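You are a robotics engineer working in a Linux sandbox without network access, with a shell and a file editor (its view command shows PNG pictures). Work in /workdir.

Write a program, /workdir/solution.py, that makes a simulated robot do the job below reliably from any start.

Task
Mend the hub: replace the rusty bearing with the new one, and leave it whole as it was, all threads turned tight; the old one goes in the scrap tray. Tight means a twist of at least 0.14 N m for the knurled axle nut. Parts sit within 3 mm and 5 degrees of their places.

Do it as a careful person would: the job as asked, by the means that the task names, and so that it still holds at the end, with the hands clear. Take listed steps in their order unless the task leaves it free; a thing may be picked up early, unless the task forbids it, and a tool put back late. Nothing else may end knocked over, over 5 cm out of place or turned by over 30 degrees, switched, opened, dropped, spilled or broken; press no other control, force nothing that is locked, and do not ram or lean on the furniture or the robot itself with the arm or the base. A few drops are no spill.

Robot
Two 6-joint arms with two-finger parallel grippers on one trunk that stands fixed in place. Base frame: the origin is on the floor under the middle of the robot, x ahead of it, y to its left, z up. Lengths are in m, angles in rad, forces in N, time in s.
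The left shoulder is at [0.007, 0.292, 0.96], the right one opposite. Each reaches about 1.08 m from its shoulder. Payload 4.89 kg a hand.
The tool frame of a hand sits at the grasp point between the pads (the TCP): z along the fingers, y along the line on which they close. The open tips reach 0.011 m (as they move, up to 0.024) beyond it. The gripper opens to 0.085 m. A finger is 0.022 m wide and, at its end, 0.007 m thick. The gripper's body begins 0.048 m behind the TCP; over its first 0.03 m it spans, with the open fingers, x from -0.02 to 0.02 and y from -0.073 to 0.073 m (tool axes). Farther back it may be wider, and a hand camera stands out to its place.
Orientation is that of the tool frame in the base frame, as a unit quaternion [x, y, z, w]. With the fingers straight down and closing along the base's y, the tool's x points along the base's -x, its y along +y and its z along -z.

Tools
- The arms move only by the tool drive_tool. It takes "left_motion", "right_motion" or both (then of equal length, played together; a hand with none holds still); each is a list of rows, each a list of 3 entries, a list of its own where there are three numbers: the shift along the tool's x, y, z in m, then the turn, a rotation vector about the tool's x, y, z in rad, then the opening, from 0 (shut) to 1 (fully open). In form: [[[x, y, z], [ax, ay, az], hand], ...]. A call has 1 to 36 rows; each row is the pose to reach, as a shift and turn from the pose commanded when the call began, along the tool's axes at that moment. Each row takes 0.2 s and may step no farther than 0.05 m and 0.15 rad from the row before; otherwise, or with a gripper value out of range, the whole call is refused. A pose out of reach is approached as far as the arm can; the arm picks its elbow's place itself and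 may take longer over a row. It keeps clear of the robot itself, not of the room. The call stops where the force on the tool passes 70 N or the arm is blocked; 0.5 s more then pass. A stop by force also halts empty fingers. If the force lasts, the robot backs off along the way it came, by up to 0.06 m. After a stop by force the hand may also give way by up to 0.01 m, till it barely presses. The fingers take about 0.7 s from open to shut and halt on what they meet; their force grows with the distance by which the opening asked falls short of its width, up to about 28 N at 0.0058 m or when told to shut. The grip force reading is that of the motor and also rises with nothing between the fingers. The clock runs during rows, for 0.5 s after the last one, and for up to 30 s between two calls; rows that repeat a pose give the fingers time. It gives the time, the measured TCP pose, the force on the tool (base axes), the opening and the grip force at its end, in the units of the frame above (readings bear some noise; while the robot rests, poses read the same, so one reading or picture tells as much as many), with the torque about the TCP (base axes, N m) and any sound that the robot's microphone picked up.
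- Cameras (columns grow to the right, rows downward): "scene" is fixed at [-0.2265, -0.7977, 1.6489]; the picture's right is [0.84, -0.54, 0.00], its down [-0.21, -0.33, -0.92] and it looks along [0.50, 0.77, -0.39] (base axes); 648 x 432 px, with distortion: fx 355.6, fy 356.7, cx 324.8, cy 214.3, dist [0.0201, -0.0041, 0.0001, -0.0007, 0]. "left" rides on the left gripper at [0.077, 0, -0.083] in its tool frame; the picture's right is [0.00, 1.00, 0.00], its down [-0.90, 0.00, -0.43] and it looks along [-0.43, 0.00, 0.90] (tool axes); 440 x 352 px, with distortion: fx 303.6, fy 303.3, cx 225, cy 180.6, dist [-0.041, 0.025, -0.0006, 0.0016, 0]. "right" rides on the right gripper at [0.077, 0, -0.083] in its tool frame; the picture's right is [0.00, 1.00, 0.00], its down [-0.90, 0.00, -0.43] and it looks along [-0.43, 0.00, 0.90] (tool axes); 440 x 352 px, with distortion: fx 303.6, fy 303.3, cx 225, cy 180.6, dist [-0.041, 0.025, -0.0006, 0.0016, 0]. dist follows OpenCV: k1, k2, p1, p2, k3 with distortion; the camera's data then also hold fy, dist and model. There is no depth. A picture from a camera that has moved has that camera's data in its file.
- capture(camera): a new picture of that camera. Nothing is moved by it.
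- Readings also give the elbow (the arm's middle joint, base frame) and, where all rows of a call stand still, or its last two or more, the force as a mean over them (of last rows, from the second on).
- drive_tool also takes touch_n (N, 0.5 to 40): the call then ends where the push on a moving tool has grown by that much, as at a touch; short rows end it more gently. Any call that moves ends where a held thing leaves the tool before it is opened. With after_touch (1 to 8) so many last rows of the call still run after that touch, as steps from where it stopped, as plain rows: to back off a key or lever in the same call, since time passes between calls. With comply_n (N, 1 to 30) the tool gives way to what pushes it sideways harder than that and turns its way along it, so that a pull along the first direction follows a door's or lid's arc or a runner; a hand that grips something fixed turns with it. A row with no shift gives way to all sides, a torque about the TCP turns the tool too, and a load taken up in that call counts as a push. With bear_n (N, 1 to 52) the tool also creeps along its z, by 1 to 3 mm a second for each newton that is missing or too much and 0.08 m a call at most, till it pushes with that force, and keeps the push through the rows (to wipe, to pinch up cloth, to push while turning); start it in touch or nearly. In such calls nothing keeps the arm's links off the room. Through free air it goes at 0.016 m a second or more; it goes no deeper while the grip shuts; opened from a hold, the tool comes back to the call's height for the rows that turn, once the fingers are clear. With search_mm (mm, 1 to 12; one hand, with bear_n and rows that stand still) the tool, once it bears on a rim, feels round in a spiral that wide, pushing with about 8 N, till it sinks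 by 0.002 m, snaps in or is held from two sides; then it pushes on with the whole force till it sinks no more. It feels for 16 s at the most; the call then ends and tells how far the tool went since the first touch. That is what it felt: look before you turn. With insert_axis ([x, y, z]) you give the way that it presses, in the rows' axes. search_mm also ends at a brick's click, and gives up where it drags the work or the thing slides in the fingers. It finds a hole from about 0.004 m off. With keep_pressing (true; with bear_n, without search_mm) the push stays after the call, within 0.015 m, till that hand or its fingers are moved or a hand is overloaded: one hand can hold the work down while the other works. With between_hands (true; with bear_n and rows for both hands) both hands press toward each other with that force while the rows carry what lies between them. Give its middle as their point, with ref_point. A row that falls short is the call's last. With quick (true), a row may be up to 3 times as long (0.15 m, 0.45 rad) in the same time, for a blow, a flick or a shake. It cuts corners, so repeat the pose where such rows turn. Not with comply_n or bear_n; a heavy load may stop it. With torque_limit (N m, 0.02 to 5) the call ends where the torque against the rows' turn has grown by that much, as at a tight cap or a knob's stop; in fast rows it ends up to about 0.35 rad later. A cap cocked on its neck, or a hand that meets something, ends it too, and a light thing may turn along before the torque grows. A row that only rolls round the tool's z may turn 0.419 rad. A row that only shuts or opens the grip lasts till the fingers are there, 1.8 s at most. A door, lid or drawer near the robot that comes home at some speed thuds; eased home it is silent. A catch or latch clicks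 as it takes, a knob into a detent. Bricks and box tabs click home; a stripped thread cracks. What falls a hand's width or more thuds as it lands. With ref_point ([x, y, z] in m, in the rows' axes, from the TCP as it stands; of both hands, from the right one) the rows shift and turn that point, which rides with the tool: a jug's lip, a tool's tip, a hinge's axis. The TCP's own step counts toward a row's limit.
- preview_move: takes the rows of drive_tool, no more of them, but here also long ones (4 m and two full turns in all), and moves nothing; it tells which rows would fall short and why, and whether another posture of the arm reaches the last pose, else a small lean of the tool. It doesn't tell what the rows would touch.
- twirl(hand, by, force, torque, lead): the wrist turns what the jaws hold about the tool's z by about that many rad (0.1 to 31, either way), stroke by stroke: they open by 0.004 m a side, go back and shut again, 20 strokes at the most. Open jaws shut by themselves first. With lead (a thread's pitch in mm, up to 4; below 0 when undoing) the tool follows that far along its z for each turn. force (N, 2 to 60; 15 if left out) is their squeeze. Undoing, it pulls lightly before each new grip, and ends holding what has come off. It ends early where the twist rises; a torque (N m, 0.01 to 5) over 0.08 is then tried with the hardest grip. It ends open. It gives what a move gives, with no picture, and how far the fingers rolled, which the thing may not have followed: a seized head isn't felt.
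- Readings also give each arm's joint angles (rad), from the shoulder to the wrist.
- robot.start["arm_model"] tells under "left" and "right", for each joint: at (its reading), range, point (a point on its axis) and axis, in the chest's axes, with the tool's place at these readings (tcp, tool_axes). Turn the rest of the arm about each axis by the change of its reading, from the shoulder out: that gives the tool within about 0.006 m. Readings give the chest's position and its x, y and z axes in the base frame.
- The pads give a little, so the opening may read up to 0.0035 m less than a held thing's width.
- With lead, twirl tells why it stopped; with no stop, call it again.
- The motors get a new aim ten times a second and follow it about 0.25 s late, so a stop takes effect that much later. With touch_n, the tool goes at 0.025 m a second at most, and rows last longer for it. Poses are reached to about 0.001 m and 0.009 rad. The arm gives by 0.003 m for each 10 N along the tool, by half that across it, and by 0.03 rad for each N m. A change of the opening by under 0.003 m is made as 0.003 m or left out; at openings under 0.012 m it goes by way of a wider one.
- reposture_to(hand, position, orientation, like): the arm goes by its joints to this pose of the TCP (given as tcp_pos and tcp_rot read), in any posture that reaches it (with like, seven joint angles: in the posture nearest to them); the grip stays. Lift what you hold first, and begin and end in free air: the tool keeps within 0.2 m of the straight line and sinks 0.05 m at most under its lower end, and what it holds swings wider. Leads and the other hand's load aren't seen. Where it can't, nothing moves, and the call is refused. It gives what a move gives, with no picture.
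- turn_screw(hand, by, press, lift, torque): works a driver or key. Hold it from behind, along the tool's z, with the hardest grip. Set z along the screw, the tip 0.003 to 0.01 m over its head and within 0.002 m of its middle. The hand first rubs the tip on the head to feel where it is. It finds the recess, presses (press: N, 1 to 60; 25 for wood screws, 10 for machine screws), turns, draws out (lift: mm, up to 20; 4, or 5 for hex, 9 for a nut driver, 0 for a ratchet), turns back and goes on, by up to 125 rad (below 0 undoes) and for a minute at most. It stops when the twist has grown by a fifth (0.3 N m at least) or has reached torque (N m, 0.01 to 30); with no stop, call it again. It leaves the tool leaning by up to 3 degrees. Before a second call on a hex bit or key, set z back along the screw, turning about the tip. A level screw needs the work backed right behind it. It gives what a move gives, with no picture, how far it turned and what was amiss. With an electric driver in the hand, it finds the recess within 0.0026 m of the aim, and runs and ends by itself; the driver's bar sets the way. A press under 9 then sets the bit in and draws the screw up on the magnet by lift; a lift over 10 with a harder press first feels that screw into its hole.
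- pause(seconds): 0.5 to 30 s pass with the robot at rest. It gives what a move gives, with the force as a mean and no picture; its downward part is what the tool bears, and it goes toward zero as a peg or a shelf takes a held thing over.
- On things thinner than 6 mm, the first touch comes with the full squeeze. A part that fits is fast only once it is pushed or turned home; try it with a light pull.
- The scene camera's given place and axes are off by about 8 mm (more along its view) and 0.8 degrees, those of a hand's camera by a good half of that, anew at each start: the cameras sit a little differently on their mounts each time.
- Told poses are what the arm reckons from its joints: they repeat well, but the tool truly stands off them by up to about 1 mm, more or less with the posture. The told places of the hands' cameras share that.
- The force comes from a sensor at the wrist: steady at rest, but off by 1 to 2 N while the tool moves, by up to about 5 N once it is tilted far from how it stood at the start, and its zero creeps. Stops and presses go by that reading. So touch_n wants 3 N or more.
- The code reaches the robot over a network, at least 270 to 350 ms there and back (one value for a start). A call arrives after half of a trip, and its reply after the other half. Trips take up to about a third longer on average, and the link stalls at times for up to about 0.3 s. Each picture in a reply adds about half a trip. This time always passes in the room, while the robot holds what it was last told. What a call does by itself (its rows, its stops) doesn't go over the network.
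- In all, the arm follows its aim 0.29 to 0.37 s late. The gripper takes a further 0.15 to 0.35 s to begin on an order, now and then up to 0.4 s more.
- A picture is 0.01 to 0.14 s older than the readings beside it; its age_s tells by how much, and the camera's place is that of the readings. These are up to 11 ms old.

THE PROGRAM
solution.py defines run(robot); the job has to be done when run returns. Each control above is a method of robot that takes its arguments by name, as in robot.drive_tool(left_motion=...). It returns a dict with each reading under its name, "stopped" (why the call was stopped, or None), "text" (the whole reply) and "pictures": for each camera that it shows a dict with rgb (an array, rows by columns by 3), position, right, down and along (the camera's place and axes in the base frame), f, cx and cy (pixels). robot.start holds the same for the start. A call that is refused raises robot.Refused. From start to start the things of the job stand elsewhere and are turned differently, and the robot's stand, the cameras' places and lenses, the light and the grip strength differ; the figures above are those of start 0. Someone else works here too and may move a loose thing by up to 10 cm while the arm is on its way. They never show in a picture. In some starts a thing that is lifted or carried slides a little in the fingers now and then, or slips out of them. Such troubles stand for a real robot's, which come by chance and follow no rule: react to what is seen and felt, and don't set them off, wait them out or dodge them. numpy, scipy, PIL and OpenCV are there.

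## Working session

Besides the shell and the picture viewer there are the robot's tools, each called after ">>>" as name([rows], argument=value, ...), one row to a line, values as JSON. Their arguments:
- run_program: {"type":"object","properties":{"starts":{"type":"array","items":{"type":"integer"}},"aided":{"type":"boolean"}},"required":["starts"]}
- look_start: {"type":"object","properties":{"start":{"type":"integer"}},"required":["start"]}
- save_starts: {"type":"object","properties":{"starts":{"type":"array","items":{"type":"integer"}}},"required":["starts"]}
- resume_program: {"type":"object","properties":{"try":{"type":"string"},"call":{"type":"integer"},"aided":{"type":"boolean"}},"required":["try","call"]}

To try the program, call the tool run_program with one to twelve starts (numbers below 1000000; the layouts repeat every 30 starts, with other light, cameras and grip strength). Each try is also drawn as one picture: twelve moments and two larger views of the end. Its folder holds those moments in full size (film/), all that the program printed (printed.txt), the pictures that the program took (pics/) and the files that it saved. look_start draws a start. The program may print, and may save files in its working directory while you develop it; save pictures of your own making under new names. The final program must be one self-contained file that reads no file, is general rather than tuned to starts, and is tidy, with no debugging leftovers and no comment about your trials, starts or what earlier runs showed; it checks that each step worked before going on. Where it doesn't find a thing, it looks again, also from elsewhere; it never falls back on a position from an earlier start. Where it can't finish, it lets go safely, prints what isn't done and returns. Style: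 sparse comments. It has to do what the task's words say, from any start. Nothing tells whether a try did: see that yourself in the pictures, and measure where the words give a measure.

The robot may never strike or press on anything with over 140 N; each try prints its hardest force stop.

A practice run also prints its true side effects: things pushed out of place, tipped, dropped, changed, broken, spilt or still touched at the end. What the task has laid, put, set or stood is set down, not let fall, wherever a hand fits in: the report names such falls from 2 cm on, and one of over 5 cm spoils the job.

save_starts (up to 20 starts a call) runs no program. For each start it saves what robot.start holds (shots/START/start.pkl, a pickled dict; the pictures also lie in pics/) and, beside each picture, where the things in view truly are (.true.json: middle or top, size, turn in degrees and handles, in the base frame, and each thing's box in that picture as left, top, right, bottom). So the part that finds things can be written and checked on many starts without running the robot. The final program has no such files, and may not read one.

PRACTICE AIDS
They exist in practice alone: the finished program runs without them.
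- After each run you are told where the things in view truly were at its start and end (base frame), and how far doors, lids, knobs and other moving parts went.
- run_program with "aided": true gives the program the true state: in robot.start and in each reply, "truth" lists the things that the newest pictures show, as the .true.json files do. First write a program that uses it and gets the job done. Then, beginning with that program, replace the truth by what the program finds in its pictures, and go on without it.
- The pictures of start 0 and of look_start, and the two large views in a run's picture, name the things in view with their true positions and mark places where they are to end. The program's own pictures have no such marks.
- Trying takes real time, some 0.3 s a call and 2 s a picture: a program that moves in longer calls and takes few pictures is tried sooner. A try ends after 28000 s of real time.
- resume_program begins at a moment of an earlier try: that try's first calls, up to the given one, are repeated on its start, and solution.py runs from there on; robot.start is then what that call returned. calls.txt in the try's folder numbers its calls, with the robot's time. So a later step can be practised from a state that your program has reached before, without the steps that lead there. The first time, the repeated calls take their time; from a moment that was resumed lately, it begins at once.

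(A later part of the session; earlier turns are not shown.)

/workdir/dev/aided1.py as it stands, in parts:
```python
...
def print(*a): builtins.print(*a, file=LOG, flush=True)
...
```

>>> run_program(starts=[74,15,45,14,31,35,50,56,58,46], aided=true)

```text
start 74: the program crashed; ended at 5 s after 3 calls; force stops 0; side effects: none; picture: runs/012_start74/film.png
truly, at the start (base frame, m): new bearing middle [0.662, 0.065, 0.855], turned -167.0 degrees; hub shell middle [0.64, -0.11, 0.932], turned -90.0 degrees; dust cover middle [0.64, -0.11, 0.972], turned -90.0 degrees; knurled axle nut middle [0.64, -0.11, 0.986], turned -90.0 degrees; scrap top [0.68, -0.3, 0.854], turned -90.0 degrees; axle vise middle [0.64, -0.11, 0.922], turned -90.0 degrees; scrap tray middle [0.68, -0.3, 0.861], turned -90.0 degrees; tumble dryer power button middle [0.439, -0.26, 0.76], slid to -0.0 (shut 0.0, open 0.002); tumble dryer water tank middle [0.513, 0.078, 0.768], slid to 0.0 (shut 0.0, open 0.2); tumble dryer program dial middle [0.431, -0.105, 0.776], turned to -0.0 degrees (shut 0.0, open 315.0); tumble dryer start button middle [0.439, -0.365, 0.76], slid to -0.0 (shut 0.0, open 0.002)
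truly, at the end (base frame, m): new bearing middle [0.662, 0.065, 0.855], turned -167.0 degrees; hub shell middle [0.64, -0.11, 0.932], turned -90.0 degrees; dust cover middle [0.64, -0.11, 0.972], turned -90.0 degrees; knurled axle nut middle [0.64, -0.11, 0.986], turned -90.0 degrees; scrap top [0.68, -0.3, 0.854], turned -90.0 degrees; axle vise middle [0.64, -0.11, 0.922], turned -90.0 degrees; scrap tray middle [0.68, -0.3, 0.861], turned -90.0 degrees; tumble dryer program dial middle [0.431, -0.105, 0.776], turned to -0.0 degrees (shut 0.0, open 315.0)
truly, parts that move: tumble dryer power button slides from 0 (shut) to 2 (open) mm: -0 at the start, -0 to -0 on the way, -0 at the end; tumble dryer water tank slides from 0 (shut) to 200 (open) mm: 0 at the start, 0 to 0 on the way, 0 at the end; tumble dryer program dial turns from 0 (shut) to 315 (open) degrees: -0 at the start, -0 to -0 on the way, -0 at the end; tumble dryer start button slides from 0 (shut) to 2 (open) mm: -0 at the start, -0 to -0 on the way, -0 at the end
Traceback (most recent call last):
  File "solution.py", line 77, in run
    try: job(robot)
         ~~~^^^^^^^
  File "solution.py", line 84, in job
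    a.move([0.5, -0.15, 1.2], ori()); shot(a, 'overview')
                                      ~~~~^^^^^^^^^^^^^^^
  File "solution.py", line 62, in shot
    SHOTS.append(dict(tag=tag, pic=r['pictures'][a.side], p=r[a.side + '_tcp_pos'], q=r[a.side + '_tcp_rot'], w=r[a.side + '_gripper_width'], truth=r.get('truth')))
                                                            ~^^^^^^^^^^^^^^^^^^^^^
KeyError: 'right_tcp_pos'

start 15: the program crashed; ended at 6 s after 3 calls; force stops 0; side effects: none; picture: runs/012_start15/film.png
truly, at the start (base frame, m): new bearing middle [0.632, 0.057, 0.855], turned 48.0 degrees; hub shell middle [0.64, -0.11, 0.932], turned -90.0 degrees; dust cover middle [0.64, -0.11, 0.972], turned -90.0 degrees; knurled axle nut middle [0.64, -0.11, 0.986], turned -90.0 degrees; scrap top [0.68, -0.3, 0.854], turned -90.0 degrees; scrap tray middle [0.68, -0.3, 0.861], turned -90.0 degrees; axle vise middle [0.64, -0.11, 0.922], turned -90.0 degrees; tumble dryer power button middle [0.439, -0.26, 0.76], slid to -0.0 (shut 0.0, open 0.002); tumble dryer start button middle [0.439, -0.365, 0.76], slid to -0.0 (shut 0.0, open 0.002); foot pump pedal middle [0.45, -0.59, 0.867], turned to -0.0 degrees (shut 0.0, open 24.0); tumble dryer program dial middle [0.431, -0.105, 0.776], turned to -0.0 degrees (shut 0.0, open 315.0)
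truly, at the end (base frame, m): new bearing middle [0.632, 0.057, 0.855], turned 48.0 degrees; hub shell middle [0.64, -0.11, 0.932], turned -90.0 degrees; dust cover middle [0.64, -0.11, 0.972], turned -90.0 degrees; knurled axle nut middle [0.64, -0.11, 0.986], turned -90.0 degrees; scrap top [0.68, -0.3, 0.854], turned -90.0 degrees; axle vise middle [0.64, -0.11, 0.922], turned -90.0 degrees; scrap tray middle [0.68, -0.3, 0.861], turned -90.0 degrees; tumble dryer program dial middle [0.431, -0.105, 0.776], turned to -0.0 degrees (shut 0.0, open 315.0)
truly, parts that move: tumble dryer power button slides from 0 (shut) to 2 (open) mm: -0 at the start, -0 to -0 on the way, -0 at the end; tumble dryer start button slides from 0 (shut) to 2 (open) mm: -0 at the start, -0 to -0 on the way, -0 at the end; foot pump pedal turns from 0 (shut) to 24 (open) degrees: -0 at the start, -0 to -0 on the way, -0 at the end; tumble dryer program dial turns from 0 (shut) to 315 (open) degrees: -0 at the start, -0 to -0 on the way, -0 at the end
Traceback (most recent call last):
  File "solution.py", line 77, in run
    try: job(robot)
         ~~~^^^^^^^
  File "solution.py", line 84, in job
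    a.move([0.5, -0.15, 1.2], ori()); shot(a, 'overview')
                                      ~~~~^^^^^^^^^^^^^^^
  File "solution.py", line 62, in shot
    SHOTS.append(dict(tag=tag, pic=r['pictures'][a.side], p=r[a.side + '_tcp_pos'], q=r[a.side + '_tcp_rot'], w=r[a.side + '_gripper_width'], truth=r.get('truth')))
                                                            ~^^^^^^^^^^^^^^^^^^^^^
KeyError: 'right_tcp_pos'

start 45: the program crashed; ended at 6 s after 3 calls; force stops 0; side effects: none; picture: runs/012_start45/film.png
truly, at the start (base frame, m): new bearing middle [0.632, 0.057, 0.855], turned 48.0 degrees; hub shell middle [0.64, -0.11, 0.932], turned -90.0 degrees; dust cover middle [0.64, -0.11, 0.972], turned -90.0 degrees; knurled axle nut middle [0.64, -0.11, 0.986], turned -90.0 degrees; scrap top [0.68, -0.3, 0.854], turned -90.0 degrees; tumble dryer water tank middle [0.513, 0.078, 0.768], slid to 0.0 (shut 0.0, open 0.2); axle vise middle [0.64, -0.11, 0.922], turned -90.0 degrees; scrap tray middle [0.68, -0.3, 0.861], turned -90.0 degrees; washing machine start button middle [0.464, 0.275, 0.76], slid to -0.0 (shut 0.0, open 0.002); tumble dryer program dial middle [0.431, -0.105, 0.776], turned to -0.0 degrees (shut 0.0, open 315.0)
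truly, at the end (base frame, m): new bearing middle [0.632, 0.057, 0.855], turned 48.0 degrees; hub shell middle [0.64, -0.11, 0.932], turned -90.0 degrees; dust cover middle [0.64, -0.11, 0.972], turned -90.0 degrees; knurled axle nut middle [0.64, -0.11, 0.986], turned -90.0 degrees; scrap top [0.68, -0.3, 0.854], turned -90.0 degrees; axle vise middle [0.64, -0.11, 0.922], turned -90.0 degrees; scrap tray middle [0.68, -0.3, 0.861], turned -90.0 degrees; tumble dryer program dial middle [0.431, -0.105, 0.776], turned to -0.0 degrees (shut 0.0, open 315.0)
truly, parts that move: tumble dryer water tank slides from 0 (shut) to 200 (open) mm: 0 at the start, 0 to 0 on the way, 0 at the end; washing machine start button slides from 0 (shut) to 2 (open) mm: -0 at the start, -0 to -0 on the way, -0 at the end; tumble dryer program dial turns from 0 (shut) to 315 (open) degrees: -0 at the start, -0 to -0 on the way, -0 at the end
Traceback (most recent call last):
  File "solution.py", line 77, in run
    try: job(robot)
         ~~~^^^^^^^
  File "solution.py", line 84, in job
    a.move([0.5, -0.15, 1.2], ori()); shot(a, 'overview')
                                      ~~~~^^^^^^^^^^^^^^^
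  File "solution.py", line 62, in shot
    SHOTS.append(dict(tag=tag, pic=r['pictures'][a.side], p=r[a.side + '_tcp_pos'], q=r[a.side + '_tcp_rot'], w=r[a.side + '_gripper_width'], truth=r.get('truth')))
                                                            ~^^^^^^^^^^^^^^^^^^^^^
KeyError: 'right_tcp_pos'

start 14: the program crashed; ended at 6 s after 3 calls; force stops 0; side effects: none; picture: runs/012_start14/film.png
truly, at the start (base frame, m): new bearing middle [0.662, 0.065, 0.855], turned -167.0 degrees; hub shell middle [0.64, -0.11, 0.932], turned -90.0 degrees; dust cover middle [0.64, -0.11, 0.972], turned -90.0 degrees; knurled axle nut middle [0.64, -0.11, 0.986], turned -90.0 degrees; scrap top [0.68, -0.3, 0.854], turned -90.0 degrees; scrap tray middle [0.68, -0.3, 0.861], turned -90.0 degrees; axle vise middle [0.64, -0.11, 0.922], turned -90.0 degrees; tumble dryer power button middle [0.439, -0.26, 0.76], slid to -0.0 (shut 0.0, open 0.002)
truly, at the end (base frame, m): new bearing middle [0.662, 0.065, 0.855], turned -167.0 degrees; hub shell middle [0.64, -0.11, 0.932], turned -90.0 degrees; dust cover middle [0.64, -0.11, 0.972], turned -90.0 degrees; knurled axle nut middle [0.64, -0.11, 0.986], turned -90.0 degrees; scrap top [0.68, -0.3, 0.854], turned -90.0 degrees; axle vise middle [0.64, -0.11, 0.922], turned -90.0 degrees; scrap tray middle [0.68, -0.3, 0.861], turned -90.0 degrees; tumble dryer program dial middle [0.431, -0.105, 0.776], turned to -0.0 degrees (shut 0.0, open 315.0)
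truly, parts that move: tumble dryer power button slides from 0 (shut) to 2 (open) mm: -0 at the start, -0 to -0 on the way, -0 at the end; tumble dryer program dial turns from 0 (shut) to 315 (open) degrees: -0 at the start, -0 to -0 on the way, -0 at the end
Traceback (most recent call last):
  File "solution.py", line 77, in run
    try: job(robot)
         ~~~^^^^^^^
  File "solution.py", line 84, in job
    a.move([0.5, -0.15, 1.2], ori()); shot(a, 'overview')
                                      ~~~~^^^^^^^^^^^^^^^
  File "solution.py", line 62, in shot
    SHOTS.append(dict(tag=tag, pic=r['pictures'][a.side], p=r[a.side + '_tcp_pos'], q=r[a.side + '_tcp_rot'], w=r[a.side + '_gripper_width'], truth=r.get('truth')))
                                                            ~^^^^^^^^^^^^^^^^^^^^^
KeyError: 'right_tcp_pos'

start 31: the program crashed; ended at 6 s after 3 calls; force stops 0; side effects: none; picture: runs/012_start31/film.png
truly, at the start (base frame, m): new bearing middle [0.58, 0.028, 0.855], turned 132.0 degrees; hub shell middle [0.59, -0.11, 0.932], turned -90.0 degrees; dust cover middle [0.59, -0.11, 0.972], turned -90.0 degrees; knurled axle nut middle [0.59, -0.11, 0.986], turned -90.0 degrees; scrap top [0.63, -0.3, 0.854], turned -90.0 degrees; scrap tray middle [0.63, -0.3, 0.861], turned -90.0 degrees; axle vise middle [0.59, -0.11, 0.922], turned -90.0 degrees; foot pump pedal middle [0.4, -0.59, 0.867], turned to -0.0 degrees (shut 0.0, open 24.0); leaflet middle [0.849, -0.202, 0.978], turned -89.0 degrees
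truly, at the end (base frame, m): new bearing middle [0.58, 0.028, 0.855], turned 132.0 degrees; hub shell middle [0.59, -0.11, 0.932], turned -90.0 degrees; dust cover middle [0.59, -0.11, 0.972], turned -90.0 degrees; knurled axle nut middle [0.59, -0.11, 0.986], turned -90.0 degrees; scrap top [0.63, -0.3, 0.854], turned -90.0 degrees; axle vise middle [0.59, -0.11, 0.922], turned -90.0 degrees; scrap tray middle [0.63, -0.3, 0.861], turned -90.0 degrees; leaflet middle [0.849, -0.202, 0.978], turned -89.0 degrees; tumble dryer program dial middle [0.381, -0.105, 0.776], turned to -0.0 degrees (shut 0.0, open 315.0)
truly, parts that move: foot pump pedal turns from 0 (shut) to 24 (open) degrees: -0 at the start, -0 to -0 on the way, -0 at the end; tumble dryer program dial turns from 0 (shut) to 315 (open) degrees: -0 at the start, -0 to -0 on the way, -0 at the end
Traceback (most recent call last):
  File "solution.py", line 77, in run
    try: job(robot)
         ~~~^^^^^^^
  File "solution.py", line 84, in job
    a.move([0.5, -0.15, 1.2], ori()); shot(a, 'overview')
                                      ~~~~^^^^^^^^^^^^^^^
  File "solution.py", line 62, in shot
    SHOTS.append(dict(tag=tag, pic=r['pictures'][a.side], p=r[a.side + '_tcp_pos'], q=r[a.side + '_tcp_rot'], w=r[a.side + '_gripper_width'], truth=r.get('truth')))
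                                                            ~^^^^^^^^^^^^^^^^^^^^^
KeyError: 'right_tcp_pos'

start 35: the program crashed; ended at 5 s after 3 calls; force stops 0; side effects: none; picture: runs/012_start35/film.png
truly, at the start (base frame, m): new bearing middle [0.688, -0.003, 0.855], turned 151.0 degrees; hub shell middle [0.69, -0.11, 0.932], turned -90.0 degrees; dust cover middle [0.69, -0.11, 0.972], turned -90.0 degrees; knurled axle nut middle [0.69, -0.11, 0.986], turned -90.0 degrees; scrap top [0.73, -0.3, 0.854], turned -90.0 degrees; scrap tray middle [0.73, -0.3, 0.861], turned -90.0 degrees; axle vise middle [0.69, -0.11, 0.922], turned -90.0 degrees; tumble dryer water tank middle [0.563, 0.078, 0.768], slid to 0.0 (shut 0.0, open 0.2)
truly, at the end (base frame, m): new bearing middle [0.688, -0.003, 0.855], turned 151.0 degrees; hub shell middle [0.69, -0.11, 0.932], turned -90.0 degrees; dust cover middle [0.69, -0.11, 0.972], turned -90.0 degrees; knurled axle nut middle [0.69, -0.11, 0.986], turned -90.0 degrees; scrap top [0.73, -0.3, 0.854], turned -90.0 degrees; axle vise middle [0.69, -0.11, 0.922], turned -90.0 degrees; tumble dryer program dial middle [0.481, -0.105, 0.776], turned to -0.0 degrees (shut 0.0, open 315.0); scrap tray middle [0.73, -0.3, 0.861], turned -90.0 degrees
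truly, parts that move: tumble dryer water tank slides from 0 (shut) to 200 (open) mm: 0 at the start, 0 to 0 on the way, 0 at the end; tumble dryer program dial turns from 0 (shut) to 315 (open) degrees: -0 at the start, -0 to -0 on the way, -0 at the end
Traceback (most recent call last):
  File "solution.py", line 77, in run
    try: job(robot)
         ~~~^^^^^^^
  File "solution.py", line 84, in job
    a.move([0.5, -0.15, 1.2], ori()); shot(a, 'overview')
                                      ~~~~^^^^^^^^^^^^^^^
  File "solution.py", line 62, in shot
    SHOTS.append(dict(tag=tag, pic=r['pictures'][a.side], p=r[a.side + '_tcp_pos'], q=r[a.side + '_tcp_rot'], w=r[a.side + '_gripper_width'], truth=r.get('truth')))
                                                            ~^^^^^^^^^^^^^^^^^^^^^
KeyError: 'right_tcp_pos'

start 50: the program crashed; ended at 5 s after 3 calls; force stops 0; side effects: none; picture: runs/012_start50/film.png
truly, at the start (base frame, m): new bearing middle [0.634, 0.018, 0.855], turned -20.0 degrees; hub shell middle [0.64, -0.11, 0.932], turned -90.0 degrees; dust cover middle [0.64, -0.11, 0.972], turned -90.0 degrees; knurled axle nut middle [0.64, -0.11, 0.986], turned -90.0 degrees; scrap top [0.68, -0.3, 0.854], turned -90.0 degrees; axle vise middle [0.64, -0.11, 0.922], turned -90.0 degrees; tumble dryer water tank middle [0.513, 0.078, 0.768], slid to 0.0 (shut 0.0, open 0.2); scrap tray middle [0.68, -0.3, 0.861], turned -90.0 degrees
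truly, at the end (base frame, m): new bearing middle [0.634, 0.018, 0.855], turned -20.0 degrees; hub shell middle [0.64, -0.11, 0.932], turned -90.0 degrees; dust cover middle [0.64, -0.11, 0.972], turned -90.0 degrees; knurled axle nut middle [0.64, -0.11, 0.986], turned -90.0 degrees; scrap top [0.68, -0.3, 0.854], turned -90.0 degrees; axle vise middle [0.64, -0.11, 0.922], turned -90.0 degrees; scrap tray middle [0.68, -0.3, 0.861], turned -90.0 degrees; tumble dryer program dial middle [0.431, -0.105, 0.776], turned to -0.0 degrees (shut 0.0, open 315.0)
truly, parts that move: tumble dryer water tank slides from 0 (shut) to 200 (open) mm: 0 at the start, 0 to 0 on the way, 0 at the end; tumble dryer program dial turns from 0 (shut) to 315 (open) degrees: -0 at the start, -0 to -0 on the way, -0 at the end
Traceback (most recent call last):
  File "solution.py", line 77, in run
    try: job(robot)
         ~~~^^^^^^^
  File "solution.py", line 84, in job
    a.move([0.5, -0.15, 1.2], ori()); shot(a, 'overview')
                                      ~~~~^^^^^^^^^^^^^^^
  File "solution.py", line 62, in shot
    SHOTS.append(dict(tag=tag, pic=r['pictures'][a.side], p=r[a.side + '_tcp_pos'], q=r[a.side + '_tcp_rot'], w=r[a.side + '_gripper_width'], truth=r.get('truth')))
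                                                            ~^^^^^^^^^^^^^^^^^^^^^
KeyError: 'right_tcp_pos'

start 56: the program crashed; ended at 6 s after 3 calls; force stops 0; side effects: none; picture: runs/012_start56/film.png
truly, at the start (base frame, m): new bearing middle [0.741, 0.03, 0.855], turned -38.0 degrees; hub shell middle [0.74, -0.11, 0.932], turned -90.0 degrees; dust cover middle [0.74, -0.11, 0.972], turned -90.0 degrees; knurled axle nut middle [0.74, -0.11, 0.986], turned -90.0 degrees; scrap top [0.78, -0.3, 0.854], turned -90.0 degrees; tumble dryer water tank middle [0.613, 0.079, 0.768], slid to 0.0 (shut 0.0, open 0.2); tumble dryer program dial middle [0.531, -0.105, 0.776], turned to -0.0 degrees (shut 0.0, open 315.0); axle vise middle [0.74, -0.11, 0.922], turned -90.0 degrees
truly, at the end (base frame, m): new bearing middle [0.741, 0.03, 0.855], turned -38.0 degrees; hub shell middle [0.74, -0.11, 0.932], turned -90.0 degrees; dust cover middle [0.74, -0.11, 0.972], turned -90.0 degrees; knurled axle nut middle [0.74, -0.11, 0.986], turned -90.0 degrees; scrap top [0.78, -0.3, 0.854], turned -90.0 degrees; axle vise middle [0.74, -0.11, 0.922], turned -90.0 degrees; tumble dryer program dial middle [0.531, -0.105, 0.776], turned to -0.0 degrees (shut 0.0, open 315.0)
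truly, parts that move: tumble dryer water tank slides from 0 (shut) to 200 (open) mm: 0 at the start, 0 to 0 on the way, 0 at the end; tumble dryer program dial turns from 0 (shut) to 315 (open) degrees: -0 at the start, -0 to -0 on the way, -0 at the end
Traceback (most recent call last):
  File "solution.py", line 77, in run
    try: job(robot)
         ~~~^^^^^^^
  File "solution.py", line 84, in job
    a.move([0.5, -0.15, 1.2], ori()); shot(a, 'overview')
                                      ~~~~^^^^^^^^^^^^^^^
  File "solution.py", line 62, in shot
    SHOTS.append(dict(tag=tag, pic=r['pictures'][a.side], p=r[a.side + '_tcp_pos'], q=r[a.side + '_tcp_rot'], w=r[a.side + '_gripper_width'], truth=r.get('truth')))
                                                            ~^^^^^^^^^^^^^^^^^^^^^
KeyError: 'right_tcp_pos'

start 58: the program crashed; ended at 5 s after 3 calls; force stops 0; side effects: none; picture: runs/012_start58/film.png
truly, at the start (base frame, m): new bearing middle [0.61, 0.036, 0.855], turned -33.0 degrees; hub shell middle [0.59, -0.11, 0.932], turned -90.0 degrees; dust cover middle [0.59, -0.11, 0.972], turned -90.0 degrees; knurled axle nut middle [0.59, -0.11, 0.986], turned -90.0 degrees; scrap top [0.63, -0.3, 0.854], turned -90.0 degrees; scrap tray middle [0.63, -0.3, 0.861], turned -90.0 degrees; axle vise middle [0.59, -0.11, 0.922], turned -90.0 degrees
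truly, at the end (base frame, m): new bearing middle [0.61, 0.036, 0.855], turned -33.0 degrees; hub shell middle [0.59, -0.11, 0.932], turned -90.0 degrees; dust cover middle [0.59, -0.11, 0.972], turned -90.0 degrees; knurled axle nut middle [0.59, -0.11, 0.986], turned -90.0 degrees; scrap top [0.63, -0.3, 0.854], turned -90.0 degrees; axle vise middle [0.59, -0.11, 0.922], turned -90.0 degrees; scrap tray middle [0.63, -0.3, 0.861], turned -90.0 degrees; leaflet middle [0.849, -0.2, 0.978], turned -90.0 degrees; tumble dryer program dial middle [0.381, -0.105, 0.776], turned to -0.0 degrees (shut 0.0, open 315.0)
truly, parts that move: tumble dryer program dial turns from 0 (shut) to 315 (open) degrees: -0 at the start, -0 to -0 on the way, -0 at the end
Traceback (most recent call last):
  File "solution.py", line 77, in run
    try: job(robot)
         ~~~^^^^^^^
  File "solution.py", line 84, in job
    a.move([0.5, -0.15, 1.2], ori()); shot(a, 'overview')
                                      ~~~~^^^^^^^^^^^^^^^
  File "solution.py", line 62, in shot
    SHOTS.append(dict(tag=tag, pic=r['pictures'][a.side], p=r[a.side + '_tcp_pos'], q=r[a.side + '_tcp_rot'], w=r[a.side + '_gripper_width'], truth=r.get('truth')))
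                                                            ~^^^^^^^^^^^^^^^^^^^^^
KeyError: 'right_tcp_pos'

start 46: the program crashed; ended at 7 s after 3 calls; force stops 0; side effects: none; picture: runs/012_start46/film.png
truly, at the start (base frame, m): new bearing middle [0.586, 0.0, 0.855], turned 109.0 degrees; hub shell middle [0.54, -0.16, 0.932], turned -90.0 degrees; dust cover middle [0.54, -0.16, 0.972], turned -90.0 degrees; knurled axle nut middle [0.54, -0.16, 0.986], turned -90.0 degrees; scrap top [0.58, -0.35, 0.854], turned -90.0 degrees; scrap tray middle [0.58, -0.35, 0.861], turned -90.0 degrees; axle vise middle [0.54, -0.16, 0.922], turned -90.0 degrees
truly, at the end (base frame, m): new bearing middle [0.586, 0.0, 0.855], turned 109.0 degrees; hub shell middle [0.54, -0.16, 0.932], turned -90.0 degrees; dust cover middle [0.54, -0.16, 0.972], turned -90.0 degrees; knurled axle nut middle [0.54, -0.16, 0.986], turned -90.0 degrees; scrap top [0.58, -0.35, 0.854], turned -90.0 degrees; axle vise middle [0.54, -0.16, 0.922], turned -90.0 degrees; leaflet middle [0.78, -0.255, 0.978], turned -88.0 degrees; scrap tray middle [0.58, -0.35, 0.861], turned -90.0 degrees
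Traceback (most recent call last):
  File "solution.py", line 77, in run
    try: job(robot)
         ~~~^^^^^^^
  File "solution.py", line 84, in job
    a.move([0.5, -0.15, 1.2], ori()); shot(a, 'overview')
                                      ~~~~^^^^^^^^^^^^^^^
  File "solution.py", line 62, in shot
    SHOTS.append(dict(tag=tag, pic=r['pictures'][a.side], p=r[a.side + '_tcp_pos'], q=r[a.side + '_tcp_rot'], w=r[a.side + '_gripper_width'], truth=r.get('truth')))
                                                            ~^^^^^^^^^^^^^^^^^^^^^
KeyError: 'right_tcp_pos'
```

```bash
cd /workdir; ls; ls dev runs; cat dev/lib.py; cat dev/aided1.py
```

```text
dev
pics
runs
shots
solution.py
start0
dev:
aided1.py
explore1.py
explore2.py
explore3.py
explore4.py
explore5.py
explore6.py
explore7.py
explore8.py
lib.py
mont.py

runs:
003_start16
004_start14
005_start14
006_start14
007_start14
008_start14
009_start14
010_start14
010_start15
010_start26
010_start28
011_start14
011_start15
011_start44
011_start45
011_start74
011_start75
012_start14
012_start15
012_start31
012_start35
012_start45
012_start46
012_start50
012_start56
012_start58
012_start74
import numpy as np, cv2
from scipy.spatial.transform import Rotation as Rot
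DOWN = np.diag([-1.0, 1.0, -1.0])
Z = np.array([0, 0, 1.0])
def ori(yaw=0.0, pitch=0.0):
    return Rot.from_euler('z', yaw).as_matrix() @ Rot.from_euler('y', -pitch).as_matrix() @ DOWN
def tr(r, names=('nut','cover','shell','bearing','spacer','sleeve','vise')):
    for t in r.get('truth') or []:
        if any(n in t['name'] for n in names): print('    T', t['name'], t.get('centre'), t.get('size'), t.get('yaw'), t.get('tilt'), t.get('foot_top_z'))
def extra(r):
    for l in r['text'].split('\n'):
        if not l.startswith(('left_', 'right_', 'chest', 't:', 'right joints', 'left joints')): print('    >', l[:160].replace('the force on the tool changed by as much as was asked; the commanded pose now lies on the row', 'touch'))
class Arm:
    def __init__(s, robot, side):
        s.robot, s.side = robot, side
        s.r = robot.start
        s.grip = min(1.0, s.r[side + '_gripper_width'] / 0.085)
        s.sync()
    def sync(s): s.cp, s.cR = s.p, s.R
    @property
    def p(s): return np.array(s.r[s.side + '_tcp_pos'])
    @property
    def R(s): return Rot.from_quat(s.r[s.side + '_tcp_rot']).as_matrix()
    def show(s, tag):
        r = s.r; k = s.side
        print(tag, 't', r['t'], 'p', r[k+'_tcp_pos'], 'q', r[k+'_tcp_rot'], 'F', r[k+'_ft_force'], 'T', r[k+'_ft_torque'], 'w', r[k+'_gripper_width'], 'g', r[k+'_grasp_force'])
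        extra(r)
    def drive(s, rows, **kw):
        s.r = s.robot.drive_tool(**{s.side + '_motion': rows}, **kw)
        if s.r['stopped'] and 'as much as was asked' not in s.r['stopped']: print('STOP', s.r['stopped'], s.p)
        if s.r['stopped'] or 'bear_n' in kw or 'comply_n' in kw: s.sync()
        else:
            s.cp = s.cp + s.cR @ np.array(rows[-1][0]); s.cR = s.cR @ Rot.from_rotvec(rows[-1][1]).as_matrix()
            if np.linalg.norm(s.cp - s.p) > 0.002: print('OFF', s.p - s.cp); extra(s.r); s.sync()
        return s.r
    def move(s, p=None, R=None, grip=None, step=0.04, turn=0.13, hold=0, **kw):
        p = s.cp if p is None else np.asarray(p, float)
        R = s.cR if R is None else R
        if grip is not None: s.grip = grip
        d = s.cR.T @ (p - s.cp); w = Rot.from_matrix(s.cR.T @ R).as_rotvec()
        n = max(1, int(np.ceil(max(np.linalg.norm(d) / step, np.linalg.norm(w) / turn))))
        n = min(n, 36 - hold)
        rows = [[(d * i / n).tolist(), (w * i / n).tolist(), s.grip] for i in range(1, n + 1)]
        rows += [rows[-1]] * hold
        return s.drive(rows, **kw)
    def snap(s, show=False):
        r = s.robot.capture(camera=s.side)
        if show: tr(r)
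        return r['pictures'][s.side]
    def exact(s, p, R=None):
        s.move(p, R)
        for k in range(4):
            e = np.asarray(p) - s.p
            if np.linalg.norm(e[:2]) < 0.0004: break
            s.move(s.cp + 0.7 * e)
import builtins, pickle
LOG = open('log.txt', 'w')
def print(*a): builtins.print(*a, file=LOG, flush=True)
SHOTS = []
def shot(a, tag):
    r = a.robot.capture(camera=a.side)
    SHOTS.append(dict(tag=tag, pic=r['pictures'][a.side], p=r[a.side + '_tcp_pos'], q=r[a.side + '_tcp_rot'], w=r[a.side + '_gripper_width'], truth=r.get('truth')))
    return {t['name']: t for t in r.get('truth') or []}
class Lost(Exception): pass
def mv(a, *args, **kw):
    a.move(*args, **kw)
    if a.r['stopped'] and 'left the tool' in a.r['stopped']: raise Lost
NAMES = dict(nut='knurled axle nut', cover='dust cover', shell='hub shell', spacer='spacer sleeve', rusty='rusty bearing', new='new bearing')
# dia, seat, tip height over the part's foot
P = dict(nut=(0.029, 0.979, 0.001), cover=(0.037, 0.967, 0.001), shell=(0.042, 0.897, 0.0615), spacer=(0.019, 0.906, 0.027), rusty=(0.032, 0.896, -0.003), new=(0.032, 0.896, 0.0005))
TH = 0.56
def hold(name):
    if name in ('rusty', 'new'):
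        R = ori(0, TH); return R, -R @ np.array([0.011, 0, 0.0233]) + [-0.003, 0, P[name][2]]
    return ori(), Z * (0.0233 + P[name][2])
def run(robot):
    try: job(robot)
    finally: pickle.dump(SHOTS, open('shots.pkl', 'wb'))
def job(robot):
    a = Arm(robot, 'right'); l = Arm(robot, 'left')
    T = {t['name']: t for t in robot.start['truth']}
    hub = np.array(T['hub shell']['centre']) * [1, 1, 0]
    l.move([0.38, 0.5, 1.2])
    a.move([0.5, -0.15, 1.2], ori()); shot(a, 'overview')
    a.move(hub + Z * 1.12); T.update(shot(a, 'cal'))
    for yaw, z in ((0, 1.04), (1.5, 1.04), (2.8, 1.06), (1.0, 1.1), (-1.5, 1.04), (-2.4, 1.08), (0, 1.08)):
        a.move(hub + Z * z, ori(yaw)); shot(a, 'cal')
    a.move(hub + [0.0, 0, 1.05], ori(0, TH)); shot(a, 'cal')
    a.move(hub + [-0.03, 0.05, 1.06], ori(0, 0.3)); shot(a, 'cal')
    print(robot.preview_move(right_motion=[[[0, 0, 0.01], [0, 0, 0], 1]])['text'][:600])
    r = robot.preview_move(right_motion=[[[-0.2, 0, 0.0], [0, 0, 0], 1], [[-0.7, 0, 0.0], [0, 0, 0], 1]]); print(r['text'][:900], list(r))
    at = dict(new=np.array(T['new bearing']['centre']) * [1, 1, 0])
    spots = dict(nut=hub + [-0.11, -0.16, 0], cover=hub + [-0.11, 0.0, 0], shell=hub + [-0.09, -0.09, 0], spacer=hub + [-0.02, -0.105, 0])
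    def survey(name):
        a.move([*a.cp[:2], 1.12], grip=0.6); a.move(hub + [-0.05, 0, 1.15], ori())
        t = shot(a, 'lost ' + name).get(NAMES[name])
        print('LOST', name, t and (np.round(t['centre'] - hub, 3), t['tilt']))
        if t:
            a.move([*t['centre'][:2], 1.04]); shot(a, 'lost ' + name)
            at[name] = np.array(t['centre']) * [1, 1, 0]
        return t
    def take(name):
        R, off = hold(name); d, seat, _ = P[name]
        a.move(hub + Z * 1.05, ori(), grip=(d + 0.016) / 0.085); shot(a, 'before ' + name)
        a.move(hub + Z * 1.04, R); a.move(hub + Z * (seat + 0.01) + off, R); a.exact(hub + Z * seat + off, R)
        if name == 'nut':
            for k in range(4):
                a.r = robot.twirl(hand='right', by=-25, force=30, lead=-1.75); a.sync(); a.show('tw')
                if a.r['right_gripper_width'] < 0.032: break
            a.grip = 0
            mv(a, a.cp + Z * 0.015, step=0.005)
            mv(a, R=ori(1.4))
        else:
            a.move(grip=0); a.show('grip ' + name); shot(a, 'gripped ' + name)
            mv(a, hub + Z * 1.003 + off, R, step=0.02); 
        shot(a, 'lifted ' + name)
        spot = spots[name] if name != 'rusty' else hub + [0.04, -0.19, 0.004]
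        mv(a, spot * [1, 1, 0] + Z * 1.003 + off, R); mv(a, spot + Z * 0.862 + off)
        mv(a, spot + Z * 0.84 + off, step=0.001, touch_n=4); print('down', name, 'slide', round((a.p - off - spot)[2] - 0.85, 4))
        a.move(grip=(d + 0.014) / 0.085, hold=2); a.move([*a.cp[:2], 1.05], R); at[name] = spot
        if name == 'rusty': a.move(spot + Z * 1.0, ori()); shot(a, 'in tray'); a.move(spot + Z * 1.05)
    def put(name):
        R, off = hold(name); d, seat, _ = P[name]
        a.move([*a.cp[:2], 1.06]); a.move(at[name] + Z * 1.06, ori(), grip=(d + 0.014) / 0.085)
        t = shot(a, 'table ' + name).get(NAMES[name])
        if t:
            if np.linalg.norm(np.array(t['centre'][:2]) - at[name][:2]) > 0.003: print('MOVED', name, t['centre'] - at[name])
            at[name] = np.array(t['centre']) * [1, 1, 0]
        a.move(at[name] + Z * (0.9 if name != 'shell' else 0.88) + off, R); t = shot(a, 'near ' + name).get(NAMES[name])
        if t and np.linalg.norm(np.array(t['centre'][:2]) - at[name][:2]) > 0.003:
            print('MOVED late', name, t['centre'] - at[name]); return put(name)
        a.move(at[name] + Z * 0.856 + off, R)
        if name in ('new', 'cover', 'nut'):
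            a.move(a.cp - Z * 0.015, R, step=0.001, touch_n=4); a.exact([*(at[name] + off)[:2], a.p[2] + 0.0022], R)
        else: a.exact(at[name] + Z * 0.85 + off, R)
        a.move(grip=0); a.show('pick ' + name); shot(a, 'picked ' + name)
        if a.r['right_gripper_width'] < d - 0.004: raise Lost
        mv(a, at[name] + Z * 1.01 + off, R); mv(a, hub + Z * 1.01 + off, R); shot(a, 'hover ' + name)
        a.exact(hub + Z * 1.0 + off, R)
        mv(a, a.cp - Z * 0.015, step=0.001, touch_n=5); print('push', name, round((a.p - off)[2], 4), bool(a.r['stopped']))
        foot = lambda: (a.p - off)[2]
        if name == 'nut':
            shot(a, 'nut on')
            a.drive([[[0, 0, 0], [0, 0, 0], 0]] * 3, bear_n=8, search_mm=5); a.show('search'); shot(a, 'nut on')
            for k in range(4):
                a.r = robot.twirl(hand='right', by=25, force=20, lead=1.75, torque=0.22); a.sync(); a.show('tw'); t = shot(a, 'nut tw').get(NAMES[name]); print(t)
                if a.r['stopped']: break
            a.move(hub + Z * 1.003, ori(), grip=0.5); a.move(grip=0); a.show('regrip')
            for k in range(3):
                a.drive([[[0, 0, 0], [0, 0, 0.01 * i], 0] for i in range(1, 21)], torque_limit=0.18); a.show('torque')
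                if a.r['stopped']: break
            a.move(grip=0.55, hold=2); a.move(hub + Z * 1.08, ori()); shot(a, 'done')
            return
        for k in range(3):
            if a.r['stopped'] and foot() > seat + 0.006:
                a.drive([[[0, 0, 0], [0, 0, 0], 0]] * 3, bear_n=8, search_mm=5, insert_axis=(a.cR.T @ -Z).tolist()); a.show('search')
                if a.r['stopped'] and 'left the tool' in a.r['stopped']: raise Lost
            n = max(0.001, (foot() - seat + 0.005) / 30)
            mv(a, [*a.cp[:2], seat - 0.005 + off[2]], R, step=n, touch_n=8); print('in', name, round(foot(), 4), a.r['right_ft_force'])
            if foot() < seat + 0.006: break
        a.move(grip=(d + 0.014) / 0.085, hold=2); a.move(hub + Z * 1.05, R); a.move(R=ori()); print(shot(a, 'after ' + name).get(NAMES[name]))
    for name in ('nut', 'cover', 'shell', 'spacer', 'rusty'):
        for k in range(3):
            try: take(name); break
            except Lost:
                t = survey(name)
                if not t or t['centre'][2] < P[name][1] - 0.005: break
    for name in ('new', 'spacer', 'shell', 'cover', 'nut'):
        for k in range(3):
            try: put(name); break
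            except Lost:
                t = survey(name)
                if t and np.linalg.norm(at[name] - hub) < 0.003: break
                if not t or t['tilt'] not in (0, 180): return
```

```bash
cd /workdir; ls shots/0 shots/0/pics; cat shots/0/pics/000_right.json; cat shots/0/pics/000_right.true.json | head -80
```

```text
shots/0:
pics
start.pkl

shots/0/pics:
000_left.json
000_left.png
000_left.true.json
000_right.json
000_right.png
000_right.true.json
000_scene.json
000_scene.png
000_scene.true.json
{"position": [0.3862, -0.3163, 1.2704], "right": [0.0006, 1.0, -0.0004], "down": [0.9029, -0.0005, 0.43], "along": [0.43, -0.0006, -0.9029], "f": 303.6, "cx": 225.0, "cy": 180.6, "fy": 303.3, "dist": [-0.041, 0.025, -0.0006, 0.0016, 0], "model": "radial", "age_s": 0.05}{"time_s": 0.0, "things": [{"name": "new bearing", "centre": [0.945, 0.13, 0.855], "size": [0.032, 0.032, 0.01], "yaw": -89.0, "tilt": 0, "foot_top_z": [0.85, 0.86]}, {"name": "hub shell", "centre": [0.74, -0.11, 0.932], "size": [0.058, 0.058, 0.07], "yaw": -90.0, "tilt": 0, "foot_top_z": [0.897, 0.967]}, {"name": "dust cover", "centre": [0.74, -0.11, 0.972], "size": [0.037, 0.037, 0.011], "yaw": -90.0, "tilt": 0, "foot_top_z": [0.967, 0.978]}, {"name": "knurled axle nut", "centre": [0.74, -0.11, 0.986], "size": [0.029, 0.029, 0.014], "yaw": -90.0, "tilt": 0, "foot_top_z": [0.979, 0.993]}, {"name": "scrap", "top": [0.78, -0.3, 0.854], "size": [0.094, 0.079], "yaw": -90.0}, {"name": "tumble dryer water tank", "centre": [0.613, 0.078, 0.768], "handles": [[0.517, 0.08, 0.751]], "moves": "slides", "axis": [-1.0, 0.0, 0.0], "now": 0.0, "shut_open": [0.0, 0.2], "box": [387, 119, 454, 152]}, {"name": "foot pump pedal", "centre": [0.55, -0.59, 0.867], "handles": [[0.55, -0.56, 0.892]], "moves": "turns", "axis":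 [-1.0, 0.0, 0.0], "pivot": [0.55, -0.77, 0.76], "now": -0.0, "shut_open": [0.0, 24.0], "box": [-2, 125, 93, 197]}, {"name": "tumble dryer start button", "centre": [0.539, -0.365, 0.76], "handles": [[0.537, -0.365, 0.76]], "moves": "slides", "axis": [1.0, 0.0, 0.0], "now": -0.0, "shut_open": [0.0, 0.002], "box": [197, 132, 207, 137]}, {"name": "tumble dryer power button", "centre": [0.539, -0.26, 0.76], "handles": [[0.537, -0.26, 0.76]], "moves": "slides", "axis": [1.0, 0.0, 0.0], "now": -0.0, "shut_open": [0.0, 0.002], "box": [257, 132, 266, 137]}, {"name": "tumble dryer program dial", "centre": [0.531, -0.105, 0.776], "handles": [[0.529, -0.105, 0.776]], "moves": "turns", "axis": [1.0, 0.0, 0.0], "pivot": [0.541, -0.105, 0.776], "now": -0.0, "shut_open": [0.0, 315.0], "box": [337, 124, 371, 143]}, {"name": "washing machine start button", "centre": [0.564, 0.275, 0.76], "handles": [[0.562, 0.275, 0.76]], "moves": "slides", "axis": [1.0, 0.0, 0.0], "now": -0.0, "shut_open": [0.0, 0.002]}]}
```

```bash
cd /workdir; python3 - <<'E'
s=open('dev/aided1.py').read()
s=s.replace("p=r[a.side + '_tcp_pos'], q=r[a.side + '_tcp_rot'], w=r[a.side + '_gripper_width']","p=a.r[a.side + '_tcp_pos'], q=a.r[a.side + '_tcp_rot'], w=a.r[a.side + '_gripper_width']")
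open('dev/aided1.py','w').write(s)
E
cat dev/lib.py dev/aided1.py > solution.py; python3 -c "
import pickle
s=pickle.load(open('shots/0/start.pkl','rb'))
print(list(s))
import json
print(json.dumps(s['arm_model'],indent=0)[:2500].replace('\n',' '))
"
```

```text
['stopped', 'text', 't', 'left_tcp_pos', 'left_tcp_rot', 'left_ft_force', 'left_ft_torque', 'left_gripper_width', 'left_grasp_force', 'left_joint angles', 'left_elbow', 'right_tcp_pos', 'right_tcp_rot', 'right_ft_force', 'right_ft_torque', 'right_gripper_width', 'right_grasp_force', 'right_joint angles', 'right_elbow', 'chest position', 'chest axes', 'pictures', 'arm_model']
{ "left": { "at": [ 0.392, -0.00384, 0.0, 1.51809, 1.51582, 1.56957, 0.39183 ], "range": [ [ -2.96706, 2.96706 ], [ -1.65806, 1.95477 ], [ 0.0, 0.0 ], [ 0.03491, 2.86234 ], [ -1.15192, 4.76475 ], [ -2.96706, 2.96706 ], [ -3.05433, 3.05433 ] ], "point": [ [ 0.06, 0.42, 0.0 ], [ 0.0073, 0.2925, 0.0 ], [ 0.0073, 0.2925, 0.0 ], [ 0.0558, 0.4142, 0.425 ], [ 0.4175, 0.2646, 0.4472 ], [ 0.3689, 0.1473, 0.4472 ], [ 0.4615, 0.1089, 0.3474 ] ], "axis": [ [ 0.0, 0.0, -1.0 ], [ 0.3821, 0.9241, 0.0 ], [ 0.0, 0.0, 0.0 ], [ 0.3821, 0.9241, 0.0 ], [ -0.3821, -0.9241, 0.0 ], [ 0.9241, -0.3821, 0.0017 ], [ -0.0011, 0.0018, 1.0 ] ], "slides": [ false, false, false, false, false, false, false ], "tcp": [ 0.4616, 0.1086, 0.2053 ], "tool_axes": [ [ -1.0, 0.0003, -0.0011 ], [ 0.0003, 1.0, -0.0018 ], [ 0.0011, -0.0018, -1.0 ] ] }, "right": { "at": [ -0.07854, -0.22585, 0.0, 1.65597, 1.43012, 1.57027, -0.07837 ], "range": [ [ -2.96706, 2.96706 ], [ -1.65806, 1.95477 ], [ 0.0, 0.0 ], [ 0.03491, 2.86234 ], [ -1.15192, 4.76475 ], [ -2.96706, 2.96706 ], [ -3.05433, 3.05433 ] ], "point": [ [ 0.06, -0.42, 0.0 ], [ 0.0708, -0.2824, 0.0 ], [ 0.0708, -0.2824, 0.0 ], [ -0.0343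, -0.4056, 0.4142 ], [ 0.3526, -0.436, 0.4692 ], [ 0.3626, -0.3094, 0.4692 ], [ 0.4623, -0.3172, 0.3692 ] ], "axis": [ [ 0.0, 0.0, 1.0 ], [ 0.0785, 0.9969, 0.0 ], [ 0.0, 0.0, 0.0 ], [ 0.0785, 0.9969, 0.0 ], [ -0.0785, -0.9969, 0.0 ], [ -0.9969, 0.0785, 0.0001 ], [ 0.0, 0.0005, -1.0 ] ], "slides": [ false, false, false, false, false, false, false ], "tcp": [ 0.4623, -0.3171, 0.2271 ], "tool_axes": [ [ -1.0, 0.0001, 0.0001 ], [ 0.0001, 1.0, 0.0005 ], [ 0.0, 0.0005, -1.0 ] ] } }
```

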